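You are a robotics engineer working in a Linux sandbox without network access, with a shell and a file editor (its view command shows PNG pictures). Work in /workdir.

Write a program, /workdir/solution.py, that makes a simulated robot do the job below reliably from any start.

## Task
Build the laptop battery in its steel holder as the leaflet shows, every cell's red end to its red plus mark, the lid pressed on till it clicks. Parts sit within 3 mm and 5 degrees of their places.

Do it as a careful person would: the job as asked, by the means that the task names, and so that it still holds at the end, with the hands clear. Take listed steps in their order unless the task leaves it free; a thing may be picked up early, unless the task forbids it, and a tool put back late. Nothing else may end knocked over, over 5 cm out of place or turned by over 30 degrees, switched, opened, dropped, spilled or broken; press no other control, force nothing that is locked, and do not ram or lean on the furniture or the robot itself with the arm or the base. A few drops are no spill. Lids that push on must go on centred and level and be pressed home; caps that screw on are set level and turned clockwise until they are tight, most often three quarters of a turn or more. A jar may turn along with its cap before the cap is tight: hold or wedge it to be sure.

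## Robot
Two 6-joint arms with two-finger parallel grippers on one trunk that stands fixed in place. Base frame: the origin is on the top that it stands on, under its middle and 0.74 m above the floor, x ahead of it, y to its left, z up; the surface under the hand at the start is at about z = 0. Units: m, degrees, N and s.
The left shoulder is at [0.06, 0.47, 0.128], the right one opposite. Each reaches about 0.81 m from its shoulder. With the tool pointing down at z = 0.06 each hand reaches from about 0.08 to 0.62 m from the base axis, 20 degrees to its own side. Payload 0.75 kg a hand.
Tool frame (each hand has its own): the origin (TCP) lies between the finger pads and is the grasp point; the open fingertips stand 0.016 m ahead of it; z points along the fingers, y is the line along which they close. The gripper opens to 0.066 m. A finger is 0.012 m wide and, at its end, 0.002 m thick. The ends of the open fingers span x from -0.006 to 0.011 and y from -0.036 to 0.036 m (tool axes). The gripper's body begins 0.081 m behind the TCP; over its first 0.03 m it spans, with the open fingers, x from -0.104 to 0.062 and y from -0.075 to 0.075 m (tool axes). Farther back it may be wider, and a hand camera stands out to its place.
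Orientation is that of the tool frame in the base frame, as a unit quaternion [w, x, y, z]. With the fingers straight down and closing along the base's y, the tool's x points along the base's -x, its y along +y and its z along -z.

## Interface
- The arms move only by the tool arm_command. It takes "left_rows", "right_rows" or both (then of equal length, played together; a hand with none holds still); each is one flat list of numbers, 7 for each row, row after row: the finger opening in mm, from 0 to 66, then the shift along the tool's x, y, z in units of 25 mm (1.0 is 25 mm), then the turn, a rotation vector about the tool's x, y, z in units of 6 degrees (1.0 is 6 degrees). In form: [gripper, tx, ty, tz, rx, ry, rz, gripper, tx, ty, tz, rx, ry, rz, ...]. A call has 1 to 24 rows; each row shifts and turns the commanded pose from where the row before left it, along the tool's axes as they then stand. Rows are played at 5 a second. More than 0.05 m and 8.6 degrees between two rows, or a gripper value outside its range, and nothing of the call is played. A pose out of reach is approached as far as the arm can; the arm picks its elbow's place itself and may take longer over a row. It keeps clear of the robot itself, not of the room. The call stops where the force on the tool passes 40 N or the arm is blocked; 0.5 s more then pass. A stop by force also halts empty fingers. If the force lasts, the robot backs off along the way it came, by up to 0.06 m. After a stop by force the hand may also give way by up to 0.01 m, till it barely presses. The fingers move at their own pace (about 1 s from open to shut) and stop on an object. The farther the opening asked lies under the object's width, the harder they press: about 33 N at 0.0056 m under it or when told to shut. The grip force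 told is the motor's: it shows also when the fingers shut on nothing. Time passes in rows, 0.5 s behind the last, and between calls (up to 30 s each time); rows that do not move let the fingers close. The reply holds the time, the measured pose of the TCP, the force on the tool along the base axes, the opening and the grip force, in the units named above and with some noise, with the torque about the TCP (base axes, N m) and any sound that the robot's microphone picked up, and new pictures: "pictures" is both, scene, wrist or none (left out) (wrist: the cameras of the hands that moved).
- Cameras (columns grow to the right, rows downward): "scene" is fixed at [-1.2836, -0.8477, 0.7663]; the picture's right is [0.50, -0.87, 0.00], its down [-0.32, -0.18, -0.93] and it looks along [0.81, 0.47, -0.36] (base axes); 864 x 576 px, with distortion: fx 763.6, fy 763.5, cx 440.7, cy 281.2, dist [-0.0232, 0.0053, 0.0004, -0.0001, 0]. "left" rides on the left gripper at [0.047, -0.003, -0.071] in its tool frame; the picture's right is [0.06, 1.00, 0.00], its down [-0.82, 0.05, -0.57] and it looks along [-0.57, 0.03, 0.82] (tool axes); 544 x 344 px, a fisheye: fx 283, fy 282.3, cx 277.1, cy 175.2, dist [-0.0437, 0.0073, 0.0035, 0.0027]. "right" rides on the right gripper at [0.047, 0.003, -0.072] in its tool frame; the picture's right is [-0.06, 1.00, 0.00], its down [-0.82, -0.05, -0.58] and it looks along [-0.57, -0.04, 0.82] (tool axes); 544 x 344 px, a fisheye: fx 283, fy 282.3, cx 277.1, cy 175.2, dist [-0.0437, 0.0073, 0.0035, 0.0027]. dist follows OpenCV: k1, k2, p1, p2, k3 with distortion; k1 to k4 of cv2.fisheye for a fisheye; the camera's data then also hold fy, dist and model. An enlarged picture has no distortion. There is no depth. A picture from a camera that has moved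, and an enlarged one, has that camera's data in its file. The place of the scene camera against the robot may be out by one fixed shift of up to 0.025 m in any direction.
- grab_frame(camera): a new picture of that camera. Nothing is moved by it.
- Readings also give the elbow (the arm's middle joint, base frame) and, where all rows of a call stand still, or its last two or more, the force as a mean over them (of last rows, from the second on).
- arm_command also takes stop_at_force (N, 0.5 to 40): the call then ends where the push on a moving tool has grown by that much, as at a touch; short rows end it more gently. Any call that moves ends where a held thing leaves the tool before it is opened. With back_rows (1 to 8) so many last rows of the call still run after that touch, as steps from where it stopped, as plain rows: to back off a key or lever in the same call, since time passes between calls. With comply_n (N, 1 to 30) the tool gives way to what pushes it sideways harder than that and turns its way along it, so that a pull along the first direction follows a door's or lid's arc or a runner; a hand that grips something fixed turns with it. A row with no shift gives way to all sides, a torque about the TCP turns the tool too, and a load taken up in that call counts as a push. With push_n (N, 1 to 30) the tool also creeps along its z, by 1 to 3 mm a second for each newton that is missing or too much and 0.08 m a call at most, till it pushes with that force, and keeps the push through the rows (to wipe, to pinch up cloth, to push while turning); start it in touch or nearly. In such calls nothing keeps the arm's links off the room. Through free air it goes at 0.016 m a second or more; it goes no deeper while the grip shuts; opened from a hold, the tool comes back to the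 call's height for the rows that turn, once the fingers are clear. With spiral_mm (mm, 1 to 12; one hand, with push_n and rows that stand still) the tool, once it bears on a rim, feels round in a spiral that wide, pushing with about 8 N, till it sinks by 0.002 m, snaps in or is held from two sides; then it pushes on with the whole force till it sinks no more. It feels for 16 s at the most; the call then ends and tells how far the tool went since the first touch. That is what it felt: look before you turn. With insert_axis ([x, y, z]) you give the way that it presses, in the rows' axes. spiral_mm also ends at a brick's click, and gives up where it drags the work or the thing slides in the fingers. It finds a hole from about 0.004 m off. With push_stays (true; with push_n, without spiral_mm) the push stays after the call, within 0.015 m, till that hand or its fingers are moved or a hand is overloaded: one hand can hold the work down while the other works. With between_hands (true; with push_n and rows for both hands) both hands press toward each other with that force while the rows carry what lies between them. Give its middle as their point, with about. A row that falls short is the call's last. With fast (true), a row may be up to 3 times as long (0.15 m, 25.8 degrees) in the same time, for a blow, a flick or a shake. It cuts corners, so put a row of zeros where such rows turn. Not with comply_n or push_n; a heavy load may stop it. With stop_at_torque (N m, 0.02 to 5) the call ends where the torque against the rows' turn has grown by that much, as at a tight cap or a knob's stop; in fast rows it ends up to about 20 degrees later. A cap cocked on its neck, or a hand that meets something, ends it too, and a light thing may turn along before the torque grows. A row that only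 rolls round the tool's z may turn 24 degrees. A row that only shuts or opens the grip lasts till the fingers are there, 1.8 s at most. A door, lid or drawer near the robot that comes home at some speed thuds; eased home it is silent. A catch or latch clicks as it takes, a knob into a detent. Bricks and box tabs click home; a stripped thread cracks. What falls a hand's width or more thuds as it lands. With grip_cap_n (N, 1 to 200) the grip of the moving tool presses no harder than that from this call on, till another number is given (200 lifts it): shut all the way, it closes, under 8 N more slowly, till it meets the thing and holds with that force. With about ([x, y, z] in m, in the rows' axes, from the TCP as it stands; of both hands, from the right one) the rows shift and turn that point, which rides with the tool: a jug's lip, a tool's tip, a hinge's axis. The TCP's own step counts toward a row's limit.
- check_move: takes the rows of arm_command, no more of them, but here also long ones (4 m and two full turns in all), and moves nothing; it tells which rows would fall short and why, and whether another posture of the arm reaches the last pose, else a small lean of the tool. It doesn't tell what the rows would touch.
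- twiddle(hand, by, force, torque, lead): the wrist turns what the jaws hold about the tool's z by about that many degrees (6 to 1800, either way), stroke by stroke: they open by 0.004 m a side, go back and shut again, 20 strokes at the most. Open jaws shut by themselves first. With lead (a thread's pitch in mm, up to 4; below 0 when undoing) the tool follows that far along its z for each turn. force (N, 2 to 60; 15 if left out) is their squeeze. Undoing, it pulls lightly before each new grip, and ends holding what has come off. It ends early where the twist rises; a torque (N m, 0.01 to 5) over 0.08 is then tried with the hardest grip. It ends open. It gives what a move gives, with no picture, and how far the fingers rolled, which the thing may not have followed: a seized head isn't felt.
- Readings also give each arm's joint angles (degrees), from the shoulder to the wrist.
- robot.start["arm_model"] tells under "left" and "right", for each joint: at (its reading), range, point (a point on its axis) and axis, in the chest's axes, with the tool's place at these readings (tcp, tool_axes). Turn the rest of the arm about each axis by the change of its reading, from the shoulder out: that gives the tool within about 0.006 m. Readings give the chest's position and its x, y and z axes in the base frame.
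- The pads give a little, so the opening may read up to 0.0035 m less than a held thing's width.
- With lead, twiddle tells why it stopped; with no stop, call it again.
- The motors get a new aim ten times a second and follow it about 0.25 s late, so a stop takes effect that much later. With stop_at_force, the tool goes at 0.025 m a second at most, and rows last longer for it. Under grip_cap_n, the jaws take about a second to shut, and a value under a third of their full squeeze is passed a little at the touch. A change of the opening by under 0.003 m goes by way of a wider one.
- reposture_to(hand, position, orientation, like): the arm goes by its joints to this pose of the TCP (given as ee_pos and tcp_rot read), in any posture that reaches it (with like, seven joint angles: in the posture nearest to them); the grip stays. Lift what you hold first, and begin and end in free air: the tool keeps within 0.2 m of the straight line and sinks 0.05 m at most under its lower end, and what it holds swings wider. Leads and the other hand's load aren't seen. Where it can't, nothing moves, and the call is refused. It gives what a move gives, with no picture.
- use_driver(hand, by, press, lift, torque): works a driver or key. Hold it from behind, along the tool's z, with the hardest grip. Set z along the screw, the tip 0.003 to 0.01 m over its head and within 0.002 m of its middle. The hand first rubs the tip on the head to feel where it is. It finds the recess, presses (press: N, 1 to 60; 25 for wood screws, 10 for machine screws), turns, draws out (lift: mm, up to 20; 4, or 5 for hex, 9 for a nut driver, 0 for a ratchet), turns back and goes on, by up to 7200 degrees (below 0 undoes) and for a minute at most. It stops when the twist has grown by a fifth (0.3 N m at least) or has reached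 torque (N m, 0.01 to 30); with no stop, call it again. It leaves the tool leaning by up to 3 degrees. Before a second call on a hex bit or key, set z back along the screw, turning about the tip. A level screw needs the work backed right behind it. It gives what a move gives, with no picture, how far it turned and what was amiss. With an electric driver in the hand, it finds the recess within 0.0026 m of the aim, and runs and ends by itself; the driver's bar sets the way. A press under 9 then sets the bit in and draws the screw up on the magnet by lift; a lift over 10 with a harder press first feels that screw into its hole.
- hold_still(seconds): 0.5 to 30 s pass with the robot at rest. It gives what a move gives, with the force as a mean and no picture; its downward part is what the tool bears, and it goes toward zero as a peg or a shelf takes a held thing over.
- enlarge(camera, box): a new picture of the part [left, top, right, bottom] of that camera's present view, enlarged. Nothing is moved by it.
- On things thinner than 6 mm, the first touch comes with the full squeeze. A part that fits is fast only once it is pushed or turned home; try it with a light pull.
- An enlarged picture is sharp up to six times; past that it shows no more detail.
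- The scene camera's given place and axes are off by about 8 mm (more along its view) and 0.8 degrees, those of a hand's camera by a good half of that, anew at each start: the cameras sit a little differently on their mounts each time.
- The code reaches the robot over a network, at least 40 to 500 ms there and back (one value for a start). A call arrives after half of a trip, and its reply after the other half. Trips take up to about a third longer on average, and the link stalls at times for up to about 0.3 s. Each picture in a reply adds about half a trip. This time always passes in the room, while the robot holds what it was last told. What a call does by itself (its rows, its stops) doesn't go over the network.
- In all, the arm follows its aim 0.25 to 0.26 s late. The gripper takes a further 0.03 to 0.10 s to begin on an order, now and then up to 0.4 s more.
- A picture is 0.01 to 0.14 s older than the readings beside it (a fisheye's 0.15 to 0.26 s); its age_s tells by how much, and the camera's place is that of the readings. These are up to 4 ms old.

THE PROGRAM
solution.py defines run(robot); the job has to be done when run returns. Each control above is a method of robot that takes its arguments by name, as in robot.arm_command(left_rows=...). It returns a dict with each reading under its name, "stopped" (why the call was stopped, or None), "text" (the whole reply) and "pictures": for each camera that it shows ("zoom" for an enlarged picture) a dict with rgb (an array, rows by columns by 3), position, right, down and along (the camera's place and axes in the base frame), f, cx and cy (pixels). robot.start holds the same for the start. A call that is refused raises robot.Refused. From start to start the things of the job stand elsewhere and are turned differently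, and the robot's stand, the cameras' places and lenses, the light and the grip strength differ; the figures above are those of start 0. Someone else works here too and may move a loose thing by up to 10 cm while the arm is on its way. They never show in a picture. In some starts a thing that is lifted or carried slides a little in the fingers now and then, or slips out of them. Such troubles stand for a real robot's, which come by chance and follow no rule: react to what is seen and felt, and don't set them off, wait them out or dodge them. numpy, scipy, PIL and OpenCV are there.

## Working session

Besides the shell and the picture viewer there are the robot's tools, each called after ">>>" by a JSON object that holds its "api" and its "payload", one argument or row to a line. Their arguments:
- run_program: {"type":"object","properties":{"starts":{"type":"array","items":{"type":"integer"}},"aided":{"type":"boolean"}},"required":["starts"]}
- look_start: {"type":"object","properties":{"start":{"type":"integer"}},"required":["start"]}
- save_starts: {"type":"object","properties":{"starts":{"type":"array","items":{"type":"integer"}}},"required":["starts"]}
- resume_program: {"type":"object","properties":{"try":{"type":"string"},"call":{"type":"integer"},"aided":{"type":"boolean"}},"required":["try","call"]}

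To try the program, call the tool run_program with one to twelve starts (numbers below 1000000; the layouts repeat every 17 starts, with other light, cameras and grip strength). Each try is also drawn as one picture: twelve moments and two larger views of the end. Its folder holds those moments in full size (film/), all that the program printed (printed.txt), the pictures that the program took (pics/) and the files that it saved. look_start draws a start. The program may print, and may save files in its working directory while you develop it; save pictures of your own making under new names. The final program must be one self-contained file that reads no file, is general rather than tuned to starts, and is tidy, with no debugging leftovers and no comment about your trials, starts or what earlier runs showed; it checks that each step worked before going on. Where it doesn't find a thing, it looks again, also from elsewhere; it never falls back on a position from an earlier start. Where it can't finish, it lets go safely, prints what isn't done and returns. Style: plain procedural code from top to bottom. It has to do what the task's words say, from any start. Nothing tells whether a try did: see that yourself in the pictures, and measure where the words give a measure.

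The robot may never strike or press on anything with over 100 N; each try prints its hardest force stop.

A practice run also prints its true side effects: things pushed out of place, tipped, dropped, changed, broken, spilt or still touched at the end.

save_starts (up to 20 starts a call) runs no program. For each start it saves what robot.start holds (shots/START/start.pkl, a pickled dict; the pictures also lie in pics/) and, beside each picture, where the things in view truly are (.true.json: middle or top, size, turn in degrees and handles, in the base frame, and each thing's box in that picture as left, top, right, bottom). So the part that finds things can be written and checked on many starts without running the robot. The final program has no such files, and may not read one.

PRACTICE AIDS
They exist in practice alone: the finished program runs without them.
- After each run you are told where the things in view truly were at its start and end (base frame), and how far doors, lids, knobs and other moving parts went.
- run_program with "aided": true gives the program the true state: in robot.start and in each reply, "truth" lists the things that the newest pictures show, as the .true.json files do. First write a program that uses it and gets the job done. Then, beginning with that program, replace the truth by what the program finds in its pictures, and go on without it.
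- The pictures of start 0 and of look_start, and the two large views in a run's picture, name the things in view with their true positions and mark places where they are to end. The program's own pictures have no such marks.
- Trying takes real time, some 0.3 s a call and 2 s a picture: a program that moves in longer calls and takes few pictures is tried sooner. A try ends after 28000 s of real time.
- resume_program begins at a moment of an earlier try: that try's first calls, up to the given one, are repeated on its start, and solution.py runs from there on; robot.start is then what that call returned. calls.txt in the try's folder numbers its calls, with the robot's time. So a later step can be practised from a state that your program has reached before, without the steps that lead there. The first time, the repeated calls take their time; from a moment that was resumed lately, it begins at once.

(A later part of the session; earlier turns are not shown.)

```bash
cd /workdir/src; cat a_geometry.py b_vision.py
```

```text
"""Build the six-cell laptop battery in its steel holder, guided by the two hand cameras.

Lengths are in mm and angles in degrees. A pose is a 4 x 4 matrix in the base frame. A thing's x
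points to the battery's plus end, its y to the rear and its z up. A hand's origin lies between the
ends of its fingers; its z points up the fingers, and its x is the way its camera looks.
"""
import cv2
import numpy as np
from numpy.linalg import inv, norm
from scipy.ndimage import gaussian_filter1d
from scipy.spatial import ConvexHull
from scipy.spatial.transform import Rotation


# ---------------------------------------------------------------- poses

def pose(x=0.0, y=0.0, z=0.0, yaw=0.0, pitch=0.0, roll=0.0):
    out = np.eye(4)
    out[:3, :3] = Rotation.from_euler("ZYX", [yaw, pitch, roll], degrees=True).as_matrix()
    out[:3, 3] = x, y, z
    return out


def from_twist(twist):
    out = np.eye(4)
    out[:3, :3] = Rotation.from_rotvec(twist[3:], degrees=True).as_matrix()
    out[:3, 3] = twist[:3]
    return out


def to_twist(frame):
    return np.r_[frame[:3, 3], Rotation.from_matrix(frame[:3, :3]).as_rotvec(degrees=True)]


def moved(frame, points):
    return np.asarray(points, float) @ frame[:3, :3].T + frame[:3, 3]


def put_at(frame, point):
    return pose(*(point - frame[:3, 3])) @ frame


def bearing(way):
    return np.degrees(np.arctan2(way[1], way[0]))


def level(frame, z=0.0):
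    return pose(frame[0, 3], frame[1, 3], z, bearing(frame[:, 0]))


def unit(vectors):
    return vectors / (norm(vectors, axis=-1, keepdims=True) + 1e-12)


# ---------------------------------------------------------------- shapes of the things

def solid(points, tint):
    """A convex body of one colour, with its faces and the edges between them."""
    points = np.array(points, float)
    hull = ConvexHull(points)
    ends, sides = [], []
    for i, neighbours in enumerate(hull.neighbors):
        for k, j in enumerate(neighbours):
            if i < j and hull.equations[i, :3] @ hull.equations[j, :3] < 0.9999:
                ends.append(np.delete(hull.simplices[i], k))
                sides.append(hull.equations[[i, j]])
    middle = points.mean(0)
    return {"points": points, "ends": np.array(ends), "sides": np.array(sides), "tint": tint, "middle": middle,
            "radius": norm(points - middle, axis=1).max(), "planes": np.unique(hull.equations.round(6), axis=0)}


def corners(xs, ys, zs):
    return [(x, y, z) for x in xs for y in ys for z in zs]


def box(xs, ys, zs, tint):
    return solid(corners(xs, ys, zs), tint)


def rod(profile, tint):
    angles = np.radians(np.arange(0, 360, 12))
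    return solid([(x, radius * np.cos(a), radius * np.sin(a)) for x, radius in profile for a in angles], tint)


def holder_shape():
    shape = [box((-125, 125), (-48, 48), (0, 12), "steel"), box((-99.7, 99.7), (-46.95, -36.05), (12, 12.1), "yellow")]
    bar = [(0, 12), (0, 16.2), (1.9, 18.3), (4.6, 18.3), (4.6, 12)]
    for a in (-1, 1):
        for b in (-1, 1):
            shape.append(solid([(a * (107.8 + d), b * y, z) for d, z in bar for y in (12.3, 28.4)], "blue"))
            shape.append(solid([(a * x, b * (28.3 + d), z) for d, z in bar for x in (91.6, 112.4)], "blue"))
    return shape


def shell_shape():
    shape = [box((-106.9, 106.9), (-27.45, 27.45), (0, 2), "black"), box((-105, 105), (15.7, 17.8), (2, 10.5), "black"),
             box((-105, 105), (-6.3, -3.8), (2, 10.5), "black"), box((-105.1, 105.1), (20.45, 25.65), (2, 9.2), "white")]
    wall = [(0, 0), (0, 11.6), (0.5, 12.1), (1.5, 12.1), (1.5, 0)]
    for a in (-1, 1):
        shape.append(solid([(x, a * (27.5 - d), z) for d, z in wall for x in (-106.4, 106.4)], "black"))
        shape.append(solid([(a * (106.9 - d), y, z) for d, z in wall for y in (-27, 27)], "black"))
        shape.append(box((a * 57.1, a * 105.1), (17.8, 20.45), (2, 9.2), "white"))
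        shape += [box((a * PITCH / 2 + b * 2.1, a * PITCH / 2 + b * 3), (-26, 16), (2, 8), "black") for b in (-1, 1)]
    for x in (-PITCH, 0, PITCH):
        for y in (REAR_ROW, FRONT_ROW):
            shape += [box((x + 15.5, x + 30.1), (y - 6.4, y + 6.45), (2, 2.03), "red"),
                      box((x + 18.05, x + 27.45), (y - 0.25, y + 1.85), (2, 2.05), "white"),
                      box((x + 21.7, x + 23.8), (y - 3.95, y + 5.6), (2, 2.05), "white"),
                      box((x - 27.5, x - 23.15), (y + 0.7, y + 2.85), (2, 2.05), "white")]
    return shape


def fingertips(opening):
    return [solid(corners((-5, 5), (a * (opening / 2 - 0.15), a * (opening / 2 + 1.45)), (0,))
                  + corners((-9, 14), (a * (opening / 2 + 2.4), a * (opening / 2 + 14.35)), (24,)), "black") for a in (-1, 1)]


def fingers(opening):
    """Somewhat more than what the fingers hide from their camera."""
    shape, y = [], opening / 2 - 0.2
    for a in (-1, 1):
        shape.append(solid(corners((-5.4, 5.4), (a * (y - 0.3), a * (y + 2)), (0,))
                           + corners((-16.5, 28.5), (a * (y + 5), a * (y + 36)), (56,)), "hidden"))
        shape.append(box((-16.5, 22.5), (a * (y + 8), a * (y + 45)), (41, 76), "hidden"))
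    return shape


PITCH, REAR_ROW, FRONT_ROW = 71.9, 6.0, -16.0
SHAPES = {
    "holder": holder_shape(),
    "shell": shell_shape(),
    "rack": [box((-105, 105), (-30, 30), (0, 5), "tan"), box((-19, 99), (-4, 4), (5, 13), "tan"),
             box((-92.7, -83.7), (-24, 24), (5, 13), "tan"), box((-52.7, -43.7), (-24, 24), (5, 13), "tan")],
    "plate": [box((-1.8, 1.8), (-19.8, 19.8), (15, 17), "ivory"), box((-0.8, 0.8), (-19.8, 19.8), (0, 4.5), "ivory"),
              box((-1.8, 1.8), (-19.8, -17.8), (4.5, 15), "ivory"), box((-1.8, 1.8), (17.8, 19.8), (4.5, 15), "ivory"),
              box((-1.8, 1.8), (-17.8, 17.8), (4.5, 15), "steel")],
    "board": [box((-55, 55), (-0.8, 0.8), (0, 16), "olive"), box((-13.1, 13.1), (0.8, 5.6), (10.2, 16.4), "blue")],
    "cell": [rod(((-32.3, 8.4), (-31.7, 9), (20.5, 9)), "green"), rod(((20.5, 9), (31, 9)), "red"),
             rod(((-32.45, 7.4), (-32.3, 7.4)), "metal")],
    "lid": [solid(corners((-109, 109), (-29.5, 29.5), (0, 13.7)) + corners((-108.7, 108.7), (-29.2, 29.2), (14,)), "black"),
            box((-48.6, 22.25), (-5.2, 4.6), (14, 14.1), "white")],
    "fallen_plate": [box((-19.8, 19.8), (-8.5, 8.5), (-1.5, 1.5), "pale")],
    "fallen_board": [box((-55, 55), (-8, 8), (-0.8, 0.8), "moss"), box((-13.1, 13.1), (2.2, 8.4), (0.8, 5.6), "blue")],
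}

# The mix of red, green and blue that rises on entering a body of each tint.
CONTRAST = {"red": (1, -0.5, -0.5), "green": (-0.8, 1, -0.2), "blue": (-1, 0, 1), "yellow": (0.5, 0.5, -1), "tan": (1, 0, -1),
            "black": (-0.33, -0.33, -0.33), "white": (0, 0.5, 0.5), "ivory": (-0.5, 0, 1), "olive": (-1.2, 2, -0.8),
            "metal": (0.8, -1, 0.2), "pale": (0, 0.5, 0.5), "moss": (-1.2, 2, -0.8)}
FAINT = ("metal", "olive")

# Where the parts stand in the parts rack.
RACKED = {"plate 1": pose(-88.2, 0, 5), "plate 2": pose(-48.2, 0, 5), "board": pose(40, 0.2, 5)}
# Where the shell belongs on the holder and the other parts on the shell, in the leaflet's order.
SEATS = {"shell": pose(0, 0, 12), "plate 1": pose(-PITCH / 2, -5, 2), "plate 2": pose(PITCH / 2, -5, 2),
         "board": pose(0, 19.4, 2),
         "cell 1": pose(PITCH, REAR_ROW, 11), "cell 2": pose(0, REAR_ROW, 11), "cell 3": pose(-PITCH, REAR_ROW, 11),
         "cell 4": pose(PITCH, FRONT_ROW, 11), "cell 5": pose(0, FRONT_ROW, 11), "cell 6": pose(-PITCH, FRONT_ROW, 11),
         "lid": pose(0, 0, 7.6)}


def kind(name):
    return name.split()[0]


def hidden(name):
    """The thing's shape as something that only blocks the view."""
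    return [dict(body, tint="hidden") for body in SHAPES[kind(name)]]


# ---------------------------------------------------------------- pictures

def project(picture, points):
    if picture.get("model") != "fisheye":
        return picture["f"] * points[:, :2] / np.maximum(points[:, 2:], 1e-3) + (picture["cx"], picture["cy"])
    radius = norm(points[:, :2], axis=1, keepdims=True) + 1e-9
    angle = np.arctan2(radius, points[:, 2:])
    bent = angle * np.polyval([*picture["dist"][::-1], 1], angle ** 2)
    return points[:, :2] * bent / radius * (picture["f"], picture["fy"]) + (picture["cx"] - 0.5, picture["cy"] - 0.5)


def rays(picture, pixels):
    if picture.get("model") != "fisheye":
        return unit(np.c_[(pixels - (picture["cx"], picture["cy"])) / picture["f"], np.ones(len(pixels))])
    flat = (pixels - (picture["cx"] - 0.5, picture["cy"] - 0.5)) / (picture["f"], picture["fy"])
    angle = bent = norm(flat, axis=1, keepdims=True)
    for _ in range(8):
        angle = bent / np.polyval([*picture["dist"][::-1], 1], angle ** 2)
    return np.c_[unit(flat) * np.sin(angle), np.cos(angle)]


def sample(image, pixels):
    pixels = pixels.astype(np.float32)
    return cv2.remap(image.astype(np.float32), pixels[..., 0], pixels[..., 1], cv2.INTER_LINEAR, borderMode=cv2.BORDER_REPLICATE)


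def in_picture(picture, pixels):
    return np.all((pixels > 4) & (pixels < np.array(picture["rgb"].shape[1::-1]) - 5), axis=-1)


def cast(scene, directions):
    """Distance and tint of what each ray meets first; the scene lists (pose before the camera, shape)."""
    depth, tint = np.full(len(directions), np.inf), np.full(len(directions), "", "U8")
    for frame, shape in scene:
        eye, ways = inv(frame)[:3, 3], directions @ frame[:3, :3]
        for body in shape:
            toward = body["middle"] - eye
            near = np.flatnonzero(toward @ toward - (ways @ toward) ** 2 < body["radius"] ** 2)
            if len(near):
                slope = ways[near] @ body["planes"][:, :3].T + 1e-12
                reach = -(body["planes"] @ np.r_[eye, 1]) / slope
                enter, leave = np.where(slope < 0, reach, -np.inf).max(1), np.where(slope > 0, reach, np.inf).min(1)
                hit = (enter < leave) & (enter > 0) & (enter < depth[near])
                depth[near[hit]], tint[near[hit]] = enter[hit], body["tint"]
    return depth, tint


def outline(picture, frame, model, others):
    """Points of the model's visible colour borders, with their inward direction in the picture and their contrast.

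    A point is worth the more, the fewer others share its tint and direction.
    """
    found = [np.zeros((0, 12))]
    tints = []
    for place, shape in model:
        eye = inv(frame @ place)[:, 3]
        for body in shape:
            if body["tint"] in CONTRAST:
                facing = body["sides"] @ eye > 0
                for a, b in body["points"][body["ends"][facing[:, 0] != facing[:, 1]]]:
                    count = int(min(150, picture["f"] * norm(unit(a - eye[:3]) - unit(b - eye[:3])) / 5 + 0.7))
                    a, b, middle = moved(place, [a, b, body["middle"]])
                    points = a + np.outer((np.arange(count) + 0.5) / max(count, 1), b - a)
                    found.append(np.c_[points, np.tile(np.r_[b - a, middle, CONTRAST[body["tint"]]], (count, 1))])
                    tints += [body["tint"]] * count
    found = np.vstack(found)
    seen = moved(frame, found[:, :3])
    keep = in_picture(picture, project(picture, seen)) & (seen[:, 2] > 10)
    points, along, middle, contrast = np.hsplit(found[keep], 4)
    seen, tints = seen[keep], np.array(tints, "U8")[keep]
    pixels = project(picture, seen)
    inward = unit(project(picture, moved(frame, points + 1e-3 * along)) - pixels) @ [[0, 1], [-1, 0]]
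    inward *= np.sign(np.sum((project(picture, moved(frame, points + 1e-3 * (middle - points))) - pixels) * inward, 1))[:, None]
    scene = [(frame @ place, shape) for place, shape in model] + others
    depth, met = cast(scene, rays(picture, np.vstack([pixels, pixels + 1.5 * inward, pixels - 1.5 * inward])))
    _, inside, outside = np.split(met, 3)
    keep = (depth[:len(seen)] > norm(seen, axis=1) - 0.5) & (inside == tints) & (outside != tints) & (outside != "hidden")
    group = np.unique(np.char.add(tints, np.abs(along).argmax(1).astype(str))[keep], return_inverse=True)[1]
    return {"picture": picture, "points": points[keep], "pixels": pixels[keep], "inward": inward[keep], "contrast": contrast[keep],
            "tints": tints[keep], "worth": np.bincount(group)[group] ** -0.5}


def find_edges(border, reach):
    """Adds where the picture shows each point of the border, within reach pixels, and how clearly."""
    steps = np.arange(-reach - 3, reach + 3.01, 0.5)
    line = border["pixels"][:, None] + steps[:, None] * border["inward"][:, None]
    beside = (border["inward"] @ [[0, 1], [-1, 0]])[:, None]
    colours = sum(sample(border["picture"]["rgb"], line + side * beside) for side in (-1.5, 0, 1.5)) / 3
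    rise = 2 * gaussian_filter1d(np.sum(colours * border["contrast"][:, None], 2), 1.6, order=1, mode="nearest")
    before, here, after, steps = rise[:, 5:-7], rise[:, 6:-6], rise[:, 7:-5], steps[6:-6]
    peaks = np.where((here >= before) & (here > after), here, 0)
    best = np.arange(len(here)), np.argmax(peaks * np.exp(-0.5 * (steps / (0.8 * reach)) ** 2), 1)
    fine = 0.25 * (after - before)[best] / np.maximum((2 * here - before - after)[best], 1e-6)
    shift = np.where(peaks[best] > 0, steps[best[1]] + fine, 0)
    border.update(edges=border["pixels"] + shift[:, None] * border["inward"], clear=np.clip((peaks[best] - 1) / 3, 0, 1),
                  reach=np.full(len(shift), reach))


def fit(views, model, placed, doubt, guess, reaches):
    """Finds the numbers x for which the model, at placed(view, x) before the camera, lies on the pictures' edges.

    doubt is how far from zero each number is likely to be.
    """
    x, stiffness = np.array(guess, float), np.diag(np.array(doubt, float) ** -2)
    for reach in reaches:
        borders = [(view, outline(picture, placed(view, x), model, view["others"])) for view in views for picture in view["pictures"]]
        borders = [(view, border) for view, border in borders if len(border["points"]) > 5]
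        if not borders:
            break
        for view, border in borders:
            zoom = border["picture"]["f"] / view["pictures"][0]["f"]
            find_edges(border, max(3, round(reach * zoom ** (1 if reach > 3 else 0.5))))
        clear, scale = (np.concatenate([border[key] for _, border in borders]) for key in ("clear", "reach"))
        for width in (1, 0.7, 0.5, 0.35, 0.25, 0.25):
            misses = misfit(borders, placed, x)
            slopes = np.transpose([(misfit(borders, placed, x + step) - misses) / 1e-3 for step in 1e-3 * np.eye(len(x))])
            weights = clear / (1 + (misses / (width * scale)) ** 2) ** 2 / 4
            x -= np.linalg.solve(slopes.T @ (weights[:, None] * slopes) + stiffness, slopes.T @ (weights * misses) + stiffness @ x)
    return x


def misfit(borders, placed, x):
    return np.concatenate([np.sum((project(b["picture"], moved(placed(view, x), b["points"])) - b["edges"]) * b["inward"], 1)
                           for view, b in borders])


def contrast_at(border, pixels):
    """How plainly, from -1 to 1, the picture shows each point of the border at those pixels."""
    image = cv2.GaussianBlur(border["picture"]["rgb"].astype(np.float32), (0, 0), 1.2)
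    rise = sample(image, pixels + 2 * border["inward"]) - sample(image, pixels - 2 * border["inward"])
    return np.tanh(np.sum(rise * border["contrast"], -1) / 15)


def shown(view, model, frame):
    """How plainly, up to 1, the view shows the borders of all the model's tints at that pose before the camera."""
    borders = [outline(picture, frame, model, view["others"]) for picture in view["pictures"]]
    borders = [dict(border, plain=contrast_at(border, border["pixels"][None])[0]) for border in borders if len(border["points"]) > 5]
    if not borders:
        return 0.0
    plain, worth, tints = (np.concatenate([border[key] for border in borders]) for key in ("plain", "worth", "tints"))
    names, counts = np.unique(tints, return_counts=True)
    scores = [max(0.03, np.average(plain[tints == name], weights=worth[tints == name])) for name in names]
    return np.exp(np.average(np.log(scores), weights=np.minimum(counts, 10) * ~np.isin(names, FAINT) + 1e-6))


def scan(view, model, frame, spans, step):
    """The twist, on a grid of that step within the spans, at which the model's outline shows the most contrast."""
    picture = view["pictures"][0]
    border = outline(picture, frame, model, view["others"])
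    if len(border["points"]) <= 5:
        return np.zeros(6)
    few = np.unique((np.cumsum(border["worth"]) * 250 / border["worth"].sum()).astype(int), return_index=True)[1]
    worth = np.maximum(border["worth"], border["worth"].sum() / 250)[few]
    border.update({key: border[key][few] for key in ("points", "inward", "contrast")})
    steps = [step] * 3 + [np.degrees(step / norm(border["points"], axis=1).max())] * 3
    axes = [size * np.arange(-int(span / size), int(span / size) + 1) for span, size in zip(spans, steps)]
    shifts, twists, scores = np.array(corners(*axes[:3])), [], []
    for turn in corners(*axes[3:]):
        cloud = moved(from_twist((0, 0, 0) + turn), border["points"]) + shifts[:, None]
        pixels = project(picture, moved(frame, cloud.reshape(-1, 3))).reshape(len(shifts), -1, 2)
        twists.append(np.c_[shifts, np.tile(turn, (len(shifts), 1))])
        scores.append(np.average(contrast_at(border, pixels), 1, worth))
    return np.vstack(twists)[np.argmax(np.concatenate(scores) - 0.003 * norm(np.vstack(twists), axis=1))]


def tint_masks(rgb):
    """The pixels of each tint, judged against the grey of the table."""
    colours = cv2.GaussianBlur(rgb.astype(np.float32), (0, 0), 0.7) + 8
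    red, blue, light = np.log(colours[..., 0] / colours[..., 1]), np.log(colours[..., 2] / colours[..., 1]), colours.mean(2)
    grey = (np.abs(red) < 0.2) & (np.abs(blue) < 0.2) & (light > 0.7 * np.percentile(light, 80))
    if grey.any():
        red, blue, light = red - np.median(red[grey]), blue - np.median(blue[grey]), light / np.median(light[grey])
    pale = cv2.morphologyEx(np.log(np.maximum(light, 0.75)) + np.minimum(blue, 0), cv2.MORPH_CLOSE, np.ones((7, 7)))
    pale = cv2.morphologyEx(pale, cv2.MORPH_TOPHAT, np.ones((31, 31)))
    return {"red": (red > 0.35) & (blue > -0.3), "green": (red < -0.3) & (blue < 0.05), "blue": (blue > 0.2) & (red < -0.1),
            "yellow": (blue < -0.45) & (red > -0.05) & (red < 0.3), "tan": (blue > -0.45) & (blue < -0.13) & (red > 0.03) & (red < 0.3),
            "black": (light < 0.6) & (np.abs(red) < 0.3) & (np.abs(blue) < 0.3), "pale": np.minimum(pale / 0.2, 1) * (light > 1.02),
            "moss": (red < -0.1) & (blue < -0.1) & (blue < red / 2)}


def match(views, shape, height, tints, middle, spans, count):
    """The likeliest level poses of a shape, as (score, pose), in a map of the table made from the views."""
    step, rim = 2.5, 2.5 * round(max(norm(body["points"], axis=1).max() for body in shape) / 2.5 + 8)
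    xs, ys = np.meshgrid(*(np.arange(m - span - rim, m + span + rim, step) for m, span in zip(middle, spans)))
    maps, cover = np.zeros((len(tints),) + xs.shape, np.float32), np.full(xs.shape, 1e-6, np.float32)
    for view in views:
        picture = view["pictures"][0]
        points = moved(inv(view["camera"]), np.c_[xs.ravel(), ys.ravel(), np.full(xs.size, height)])
        pixels = project(picture, points)
        free = in_picture(picture, pixels) & ~np.isin(cast(view["others"], unit(points))[1], ("hidden", "steel", "white", "blue"))
        weight = (free * ((view["camera"][2, 3] - height) / norm(points, axis=1)) ** 6).reshape(xs.shape)
        masks = tint_masks(picture["rgb"])
        maps += [weight * sample(masks[tint], pixels.reshape(xs.shape + (2,))) for tint in tints]
        cover += weight
    us, vs = np.meshgrid(*[np.arange(-rim, rim + 0.1, step)] * 2)
    plan = cast([(pose(z=-1e5), shape)], unit(np.c_[us.ravel(), vs.ravel(), np.full(us.size, -1e5)]))[1].reshape(us.shape)
    yaws = np.arange(0, 360, 3)
    scores = np.zeros((len(yaws), len(xs) - len(us) + 1, xs.shape[1] - len(us) + 1), np.float32)
    for tint, seen in zip(tints, maps / cover):
        mask = (plan == tint).astype(np.float32)
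        stencil = cv2.GaussianBlur(mask, (0, 0), 1.5) - 0.9 * cv2.GaussianBlur(mask, (0, 0), 5)
        stencil /= np.sum(stencil * mask)
        for k, yaw in enumerate(yaws):
            turned = cv2.warpAffine(stencil, cv2.getRotationMatrix2D((rim / step, rim / step), -float(yaw), 1), stencil.shape)
            scores[k] += np.log(np.clip(cv2.matchTemplate(seen, turned, cv2.TM_CCORR), 1e-3, None)) / len(tints)
    xs, ys = xs[:scores.shape[1], :scores.shape[2]] + rim, ys[:scores.shape[1], :scores.shape[2]] + rim
    found = []
    for _ in range(count):
        k, i, j = np.unravel_index(scores.argmax(), scores.shape)
        found.append((np.exp(scores[k, i, j]), pose(xs[i, j], ys[i, j], 0, yaws[k])))
        apart = np.abs(moved(inv(found[-1][1]), np.stack([xs, ys, 0 * xs], -1)))
        scores[:, (apart[..., 0] < rim) & (apart[..., 1] < rim / 4)] = -np.inf
    return found
```

```bash
cd /workdir/src; cat c_motion.py d_find.py
```

```text
# ---------------------------------------------------------------- moving an arm

UPPER_ARM, FOREARM, WRIST = 305.94, 300.0, 199.8
HAND = pose(2.5, 0, 16, pitch=180)  # the hand's frame in the tool's
STRAIGHT = pose(pitch=90)[:3, :3]  # the tool's axes when the wrist is not bent


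def joints_at(arm, hand):
    tool = hand @ inv(HAND)
    x, y, z = wrist = tool[:3, 3] - WRIST * tool[:3, 2] - arm["shoulder"]
    elbow = np.arccos(np.clip((wrist @ wrist - UPPER_ARM ** 2 - FOREARM ** 2) / (2 * UPPER_ARM * FOREARM), -1, 1))
    lift = -np.arctan2(z, np.hypot(x, y)) - np.arctan2(FOREARM * np.sin(elbow), UPPER_ARM + FOREARM * np.cos(elbow))
    forearm = Rotation.from_euler("ZY", [np.arctan2(y, x), lift + elbow])
    twist, bend, roll = (forearm.inv() * Rotation.from_matrix(tool[:3, :3] @ STRAIGHT.T)).as_euler("XYX")
    if np.cos(twist) < 0:
        twist, bend, roll = twist - np.pi * np.sign(twist), -bend, roll - np.pi * np.sign(roll)
    return np.degrees([np.arctan2(y, x), lift, elbow, twist, bend, roll])


def hand_at(arm, joints):
    frame = pose(*arm["shoulder"], joints[0], joints[1]) @ pose(UPPER_ARM, pitch=joints[2]) @ pose(FOREARM)
    frame[:3, :3] = frame[:3, :3] @ Rotation.from_euler("XYX", joints[3:], degrees=True).as_matrix() @ STRAIGHT
    return frame @ pose(z=WRIST) @ HAND


def reading(arm, name):
    return np.array(arm["reply"][arm["side"] + "_" + name])


def read_pose(arm):
    """The hand's pose as the motors tell it."""
    tool = pose(*1000 * reading(arm, "ee_pos"))
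    tool[:3, :3] = Rotation.from_quat(np.roll(reading(arm, "tcp_rot"), -1)).as_matrix()
    return tool @ HAND


def hand_pose(arm):
    """The hand's pose with the joints' errors taken out."""
    return hand_at(arm, joints_at(arm, read_pose(arm)) + arm["errors"])


def rows_through(arm, goals, stride=25, turn=8):
    rows, tool = [], read_pose(arm) @ inv(HAND)
    for goal in goals:
        goal = hand_at(arm, joints_at(arm, goal) - arm["errors"]) @ inv(HAND)
        way = to_twist(inv(tool) @ goal)
        count = int(max(norm(way[:3]) / stride, norm(way[3:]) / turn)) + 1
        for k in range(count):
            shift = Rotation.from_rotvec(-way[3:] * k / count, degrees=True).apply(way[:3] / count)
            rows.append([arm["opening"], *shift / 25, *way[3:] / count / 6])
        tool = goal
    return rows


def play(arm, rows, **options):
    for first in range(0, len(rows), 24):
        flat = [float(value) for row in rows[first:first + 24] for value in row]
        arm["reply"] = arm["robot"].arm_command(**{arm["side"] + "_rows": flat}, **options)
        if arm["reply"]["stopped"]:
            raise RuntimeError(arm["reply"]["stopped"])
        if "leant on" in arm["reply"]["text"]:
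            raise RuntimeError("an arm has touched something")


def rest(arm, count):
    return [[arm["opening"], 0, 0, 0, 0, 0, 0]] * count


def go(arm, *goals, stride=25):
    play(arm, rows_through(arm, goals, stride) + rest(arm, 1))
    arm["strain"] = arm["strain"] + to_twist(inv(hand_pose(arm)) @ goals[-1])


def set_opening(arm, opening, **options):
    arm["opening"] = opening
    play(arm, rest(arm, 4), **options)


def outward(arm, point):
    return unit((point - arm["shoulder"]) * (1, 1, 0))


def from_shoulder(arm, frame):
    return norm(frame[:2, 3] - arm["shoulder"][:2])


def rise(arm, height):
    """Lifts the hand slowly by at least that much, leaning the aim against the sag toward the shoulder."""
    start = hand_pose(arm)
    go(arm, pose(*5 * outward(arm, start[:3, 3]) + (0, 0, 14)) @ start, pose(*6 * outward(arm, start[:3, 3]) + (0, 0, height + 14)) @ start, stride=6)
    short = start[2, 3] + height - hand_pose(arm)[2, 3]
    if short > 3:
        go(arm, pose(z=short + 3) @ hand_pose(arm), stride=6)


def hub(arm):
    """A place on the arm's own side where the hand can turn freely, clear of the mast and the shoulder."""
    return pose(160, 220 * arm["sign"], 70, -90 * arm["sign"])


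def route(arm, goal):
    """A way to the goal that stays above the things on the table and makes its large turns at the hub."""
    now, middle = hand_pose(arm), hub(arm)
    first, last = (pose(z=max(0, middle[2, 3] - end[2, 3])) @ end for end in (now, goal))
    turn = norm(to_twist(inv(now) @ goal)[3:])
    if norm(goal[:2, 3] - now[:2, 3]) < 170 and turn < 40:
        return [first, last, goal]
    return [first, put_at(now, middle[:3, 3])] + [middle] * int(turn > 120) + [put_at(goal, middle[:3, 3]), last, goal]


def upright_at_hub(arm, hand):
    """The pose high over the hub from which the wrist has only to bend to point the hand that way."""
    bend = np.degrees(np.arccos(hand[2, 2])) * unit(np.cross(hand[:3, 2], (0, 0, 1)))
    return put_at(from_twist(np.r_[0, 0, 0, bend]) @ hand, hub(arm)[:3, 3] + (0, 0, 80))


def travel(arm, goal):
    now = hand_pose(arm)
    if now[2, 2] < 0.82 and now[2, 3] > 120:
        go(arm, now @ pose(z=40), upright_at_hub(arm, now), stride=15)
    go(arm, *route(arm, goal))


def in_reach(arm, goals):
    flat = [float(value) for row in rows_through(arm, goals, 1000, 90) for value in row]
    return "short" not in arm["robot"].check_move(**{arm["side"] + "_rows": flat})["text"]


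def park(arm):
    spot = pose(220, 330 * arm["sign"], 180, -90 * arm["sign"])
    if norm(spot[:3, 3] - hand_pose(arm)[:3, 3]) > 60:
        travel(arm, spot)


def inch(arm, goal, way, step, gain=0.55, slack=1.0):
    """One short step along the way, which also makes up for part of the error across it.

    Errors that are smaller than the jerk of a sticking joint are left alone.
    """
    now = hand_pose(arm)
    error, up = goal[:3, 3] - now[:3, 3], now[:3, 2]
    error -= error @ way * way
    across = np.cross((0, 0, 1), outward(arm, now[:3, 3]))
    swing, twist = error @ across, to_twist(goal @ inv(now))[3:] @ up
    error -= swing * across
    swing, twist = swing * (abs(swing) > 0.4 * slack), twist * (abs(twist) > 0.15 * slack)
    turn = gain * (np.degrees(np.cross(swing * across, up) / (WRIST + 16)) + twist * up)
    go(arm, put_at(from_twist(np.r_[0, 0, 0, turn]) @ now, now[:3, 3] + gain * (error + swing * across) + step * way))
    if "out of reach" in arm["reply"]["text"]:
        raise RuntimeError("the hand cannot get there")


def glide(arm, goal, up=(0, 0, 1), mouth=0.0, force=6.5, beyond=0.0):
    """Lowers the hand to the goal, or up to `beyond` past it, till it bears on something; gives its height above the goal.

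    Just over the height `mouth` it slows down till it is lined up.
    """
    up, forces = np.array(up, float), []
    for _ in range(70):
        error = goal[:3, 3] - hand_pose(arm)[:3, 3]
        height = -error @ up
        forces.append(reading(arm, "contact_force"))
        push = forces[-1] - np.median(forces[:7], 0)
        touching = push @ up > 2 or norm(push) > 4
        if not touching:
            arm["strain"] = np.zeros(6)
        if height < 0.5 - beyond or push @ up > force:
            break
        astray = 0 < mouth < height < mouth + 4 and norm(error + height * up) > 0.8
        inch(arm, goal, -up, 0.5 if astray else np.clip(0.09 * height, 1.5, 5), 0 if touching or height < mouth - 4 else 0.55)
    return height


def slide(arm, way, length, gain=0.0):
    """Moves the hand sideways by that length, or till what it holds meets a wall."""
    start, free = hand_pose(arm), reading(arm, "contact_force")
    for _ in range(16):
        if (hand_pose(arm) - start)[:3, 3] @ way > length or (free - reading(arm, "contact_force")) @ way > 6:
            break
        inch(arm, start, way, 1, gain)


def drag(arm, spot, way, length):
    """Sets the shut fingers on what lies at the spot, and draws it that far along the way under a light push."""
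    ahead = way * np.sign(way @ outward(arm, spot))
    goal = pose(*spot, bearing(ahead), 10)
    arm["opening"] = 0
    travel(arm, pose(z=32) @ goal)
    glide(arm, goal, force=3, beyond=8)
    for _ in range(int(length / 2) + 12):
        if (hand_pose(arm)[:3, 3] - spot) @ way > length:
            break
        lift = np.clip(0.3 * (reading(arm, "contact_force")[2] - 3), -0.8, 2.5)
        go(arm, pose(*2 * way + (0, 0, lift)) @ hand_pose(arm))
    rise(arm, 25)


def press(arm, way, force):
    """Presses along the way with that force; tells whether something was heard to snap in."""
    play(arm, rest(arm, 12), push_n=force, insert_axis=(way @ (hand_pose(arm) @ inv(HAND))[:3, :3]).tolist())
    return any(sound in str(arm["reply"].get("heard")) for sound in ("snap", "click"))


def ease(arm, lift=0.0):
    """Takes back what the aim has gone past the hand since it touched, so that the arm stops pushing."""
    go(arm, pose(z=lift) @ hand_pose(arm) @ from_twist(-arm["strain"]))
    arm["strain"] = np.zeros(6)


# ---------------------------------------------------------------- finding things

SHOWN = 0.35  # the least score at which a thing counts as seen
# For each kind: the height of its tell-tale colours, those colours, the height of its origin and the least score in a map.
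LOOKS = {"shell": (5, ("red", "black"), 0, 0.35), "lid": (10, ("black",), 0, 0.4), "rack": (5, ("tan",), 0, 0.35),
         "cell": (15, ("green", "red"), 14, 0.4)}


def new_arm(robot, side, built):
    """An arm's state. Each arm keeps its own map of the things; both share the list of parts that are built in."""
    sign = 1 if side == "left" else -1
    arm = {"robot": robot, "side": side, "sign": sign, "shoulder": np.array([60.0, 470 * sign, 128]), "reply": robot.start,
           "errors": np.zeros(6), "strain": np.zeros(6), "opening": 66, "held": None, "things": {}, "homes": {},
           "shell": SEATS["shell"], "built": built}
    picture = robot.start["pictures"][side]
    camera = pose(*1000 * np.array(picture["position"]))
    camera[:3, :3] = Rotation.from_matrix(np.c_[picture["right"], picture["down"], picture["along"]]).as_matrix()
    arm["eye"] = inv(read_pose(arm)) @ camera
    return arm


def look(arm, zoom=0, toward=None):
    """A view from the hand's camera; zoom adds an enlargement, that many pixels wide, round a point."""
    play(arm, rest(arm, 2), pictures="wrist")
    pictures, hand = [arm["reply"]["pictures"][arm["side"]]], hand_pose(arm)
    if zoom:
        middle = project(pictures[0], moved(inv(hand @ arm["eye"]), [toward]))[0]
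        left, top = np.clip(middle - zoom / 2, 0, np.array(pictures[0]["rgb"].shape[1::-1]) - zoom).astype(int).tolist()
        pictures.append(arm["robot"].enlarge(camera=arm["side"], box=[left, top, left + zoom, top + zoom])["pictures"]["zoom"])
    return {"pictures": pictures, "hand": hand, "camera": hand @ arm["eye"], "joints": joints_at(arm, read_pose(arm)),
            "others": [(inv(arm["eye"]), fingers(arm["width"] if arm["held"] else arm["opening"]))]}


def measure(view, things, names, doubt, *searches, riders=(), least=SHOWN):
    """Corrects the poses of the named things, as one rigid group, if the view shows them; tells how plainly it does.

    doubt and each search hold three shifts and three turns along the axes of the first thing.
    Riders go along with the group and hide parts of it.
    """
    first, lens = things[names[0]], inv(view["camera"])
    model = [(inv(first) @ things[name], SHAPES[kind(name)]) for name in names]
    model += [(inv(first) @ things[name], hidden(name)) for name in riders]
    names = [*names, *riders]
    view = dict(view, others=view["others"] + [(lens @ things[name], SHAPES[kind(name)]) for name in things if name not in names])
    guess = np.eye(4)
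    for spans in searches:
        guess = guess @ from_twist(scan(view, model, lens @ first @ guess, spans, norm((lens @ first)[:3, 3]) / 100))
    found = first @ from_twist(fit([view], model, lambda _, x: lens @ first @ from_twist(x), doubt, to_twist(guess), (5, 3, 3, 2)))
    score = shown(view, model, lens @ found)
    if score > least:
        things.update({name: found @ place for name, (place, _) in zip(names, model)})
    return score


def find_fingers(arm):
    """Corrects where the camera sits on the hand, from its view of the open fingers."""
    view = dict(look(arm, 250, moved(hand_pose(arm), (0, 0, 5))), others=[])
    model, frame = [(np.eye(4), fingertips(66))], inv(arm["eye"])
    guess = scan(view, model, frame, (16, 16, 18, 0, 0, 0), 1.3)
    found = frame @ from_twist(fit([view], model, lambda _, x: frame @ from_twist(x), (8, 8, 8, 0.3, 0.3, 0.3), guess, (4, 3, 2)))
    if shown(view, model, found) < 0.6:
        return False
    arm["eye"] = inv(found)
    return True


def find_holder(arm):
    """The holder's rough pose, and the views from above that it took to find it."""
    views = []
    travel(arm, pose(z=110) @ hub(arm))
    for x, y in ((160, 30), (230, 70), (150, 120), (160, -60)):
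        go(arm, pose(x, y * arm["sign"], 180, -90 * arm["sign"], 15 + y / 10))
        views.append(look(arm))
        if arm["held"]:
            views[-1]["others"].append((inv(arm["eye"]) @ arm["grasp"], hidden(arm["held"])))
        score, holder = match(views, SHAPES["holder"], 14, ("blue", "yellow"), (150, 0), (170, 170), 1)[0]
        if score > 0.6:
            return holder, views
    raise RuntimeError("the holder was not found")


def calibrate(arm):
    """Finds the holder, and the errors of the arm's joints from views of it."""
    holder, views = find_holder(arm)
    views = views[-1:]

    def placed(view, x):
        camera = hand_at(arm, view["joints"] + x[:6]) @ pose(pitch=x[6], roll=x[7]) @ arm["eye"]
        return inv(camera) @ holder @ pose(x[8], x[9], 0, x[10])

    model, doubt = [(np.eye(4), SHAPES["holder"])], (0.7, 1, 1, 3, 2, 3, 0.4, 0.4, 30, 30, 6)
    x = fit(views, model, placed, doubt, np.r_[arm["errors"], np.zeros(5)], (14, 10, 6, 3))
    fingers_found = False
    for spot in (pose(10, 0, 110), pose(20, 0, 45), pose(-45, 0, 55), pose(0, 0, 75, 60 * arm["sign"])):
        arm["errors"] = x[:6]
        go(arm, holder @ pose(x[8], x[9]) @ facing(arm, holder) @ spot)
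        fingers_found = fingers_found or find_fingers(arm)
        views.append(look(arm))
        x = fit(views, model, placed, doubt, x, (24, 16, 10, 6, 3, 2))
        if min(shown(view, model, placed(view, x)) for view in views) < 0.6:
            raise RuntimeError("the holder is not where it was seen")
    if not fingers_found:
        raise RuntimeError(f"the {arm['side']} camera does not show its fingers")
    arm["errors"], arm["eye"] = x[:6], pose(pitch=x[6], roll=x[7]) @ arm["eye"]
    arm["things"]["holder"] = holder @ pose(x[8], x[9], 0, x[10])


def survey(arm):
    """Views that cover the table on the arm's side."""
    views = []
    arm["opening"] = 66
    travel(arm, pose(z=110) @ hub(arm))
    for x, y in ((220, 250), (170, 330), (60, 270), (170, 130), (150, 30)):
        go(arm, pose(x, y * arm["sign"], 200, -90 * arm["sign"], min(20, 10 + y / 10)))
        views.append(look(arm))
    return views


def gap_to(things, name, point):
    """The level way from a thing's outline to the point; zero if the point is over the thing."""
    local, body = moved(inv(things[name]), point), SHAPES[kind(name)][0]["points"]
    return things[name][:3, :3] @ ((local - np.clip(local, body.min(0), body.max(0))) * (1, 1, 0))


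def confirm(views, things, wanted, spot):
    """The score and the pose of a thing near that spot, on the table or on top of something, in the view that shows most of it."""
    model = [(spot, SHAPES[wanted])]
    view = max(views, key=lambda view: len(outline(view["pictures"][0], inv(view["camera"]), model, view["others"])["points"]))
    sight, tries = view["camera"][:3, 3] - spot[:3, 3], []
    on_top = any(not gap_to(things, name, spot[:3, 3]).any() for name in ("holder", "lid") if name in things)
    for raised in (0,) if wanted == "rack" else (0, 10, 20)[on_top:]:
        for yaw in (0, 180) if wanted in ("lid", "rack") else (0,):
            group = {wanted: pose(*sight * raised / sight[2]) @ spot @ pose(yaw=yaw)}
            if wanted == "rack":
                group["board"] = group["rack"] @ RACKED["board"]
            tilt = 0.5 + raised / 2
            score = measure(view, group, list(group), (8, 8, 3, 0.01 if wanted == "cell" else tilt, tilt, 4), (9, 9, 0, 0, 0, 4))
            tries.append((score - raised / 300, group[wanted]))
        if max(score for score, _ in tries) > 0.8:
            break
    return max(tries, key=lambda found: found[0])


def spot_things(arm, views, wanted):
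    """The poses of the loose things of that kind that the views show, the plainest first."""
    height, tints, base, least = LOOKS[wanted]
    found = match(views, SHAPES[wanted], height, tints, (140, 170 * arm["sign"]), (320, 320), 9 if wanted == "cell" else 4)
    found = [confirm(views, arm["things"], wanted, pose(z=base) @ spot) for score, spot in found if score > least]
    spots = [seat_of(arm, name) for name in arm["built"] if kind(name) == wanted]
    count = len(spots)
    for score, spot in sorted(found, key=lambda found: -found[0]):
        on_holder = norm(gap_to(arm["things"], "holder", spot[:3, 3])) < 16
        if score > (0.78 if wanted == "cell" and not on_holder else 0.62) and all(norm(spot[:2, 3] - other[:2, 3]) > 14 for other in spots):
            spots.append(spot)
    return spots[count:]


def take_stock(arm):
    """Makes the arm's map of the loose things anew, and gives the views."""
    views, things = survey(arm), arm["things"]
    loose = [name for name in SEATS if name not in arm["built"]]
    for name in loose + ["rack"]:
        things.pop(name, None)
    for wanted in LOOKS:
        names = [name for name in loose + ["rack"] * ("board" in loose) if kind(name) == wanted]
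        if names:
            things.update(zip(names, sorted(spot_things(arm, views, wanted)[:len(names)], key=lambda spot: -from_shoulder(arm, spot))))
    if "rack" in things:
        things.update({name: things["rack"] @ RACKED[name] for name in loose if name in RACKED})
    return views


def seat_of(arm, name):
    holder = arm["things"]["holder"]
    return holder @ SEATS[name] if name == "shell" else holder @ arm["shell"] @ SEATS[name]


def see_holder(arm, view, span=0):
    """Corrects the pose of the holder, and of the shell in its corners; tells whether the view shows them."""
    built, holder = arm["built"], level(arm["things"]["holder"])
    things = dict(arm["things"], holder=holder)
    things.update({name: holder @ arm["shell"] @ (np.eye(4) if name == "shell" else SEATS[name]) for name in built})
    if measure(view, things, ["holder"] + built[:1], (4, 4, 1, 0.3, 0.3, 2), (span, span, 0, 0, 0, span / 6), riders=built[1:]) < 0.55:
        return False
    if built:
        measure(view, things, ["holder"], (0.7, 0.7, 0.01, 0.01, 0.01, 0.3), riders=built)
        measure(view, things, ["shell"], (0.7, 0.7, 0.01, 0.01, 0.01, 0.3), riders=built[1:])
        arm["shell"] = inv(things["holder"]) @ things["shell"]
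    arm["things"].update(things)
    return True


def view_holder(arm, x, zoom=0, toward=(0, 0, 0)):
    """A view of the holder with the open hand over its x; follows the holder if it has been moved."""
    arm["opening"] = 66
    for _ in range(3):
        holder = arm["things"]["holder"]
        travel(arm, holder @ pose(x, 0, 56) @ facing(arm, holder))
        view = look(arm, zoom, moved(holder, toward))
        if see_holder(arm, view, 14):
            return view
        arm["things"]["holder"] = find_holder(arm)[0]
    raise RuntimeError("the holder is not where it was seen")
```

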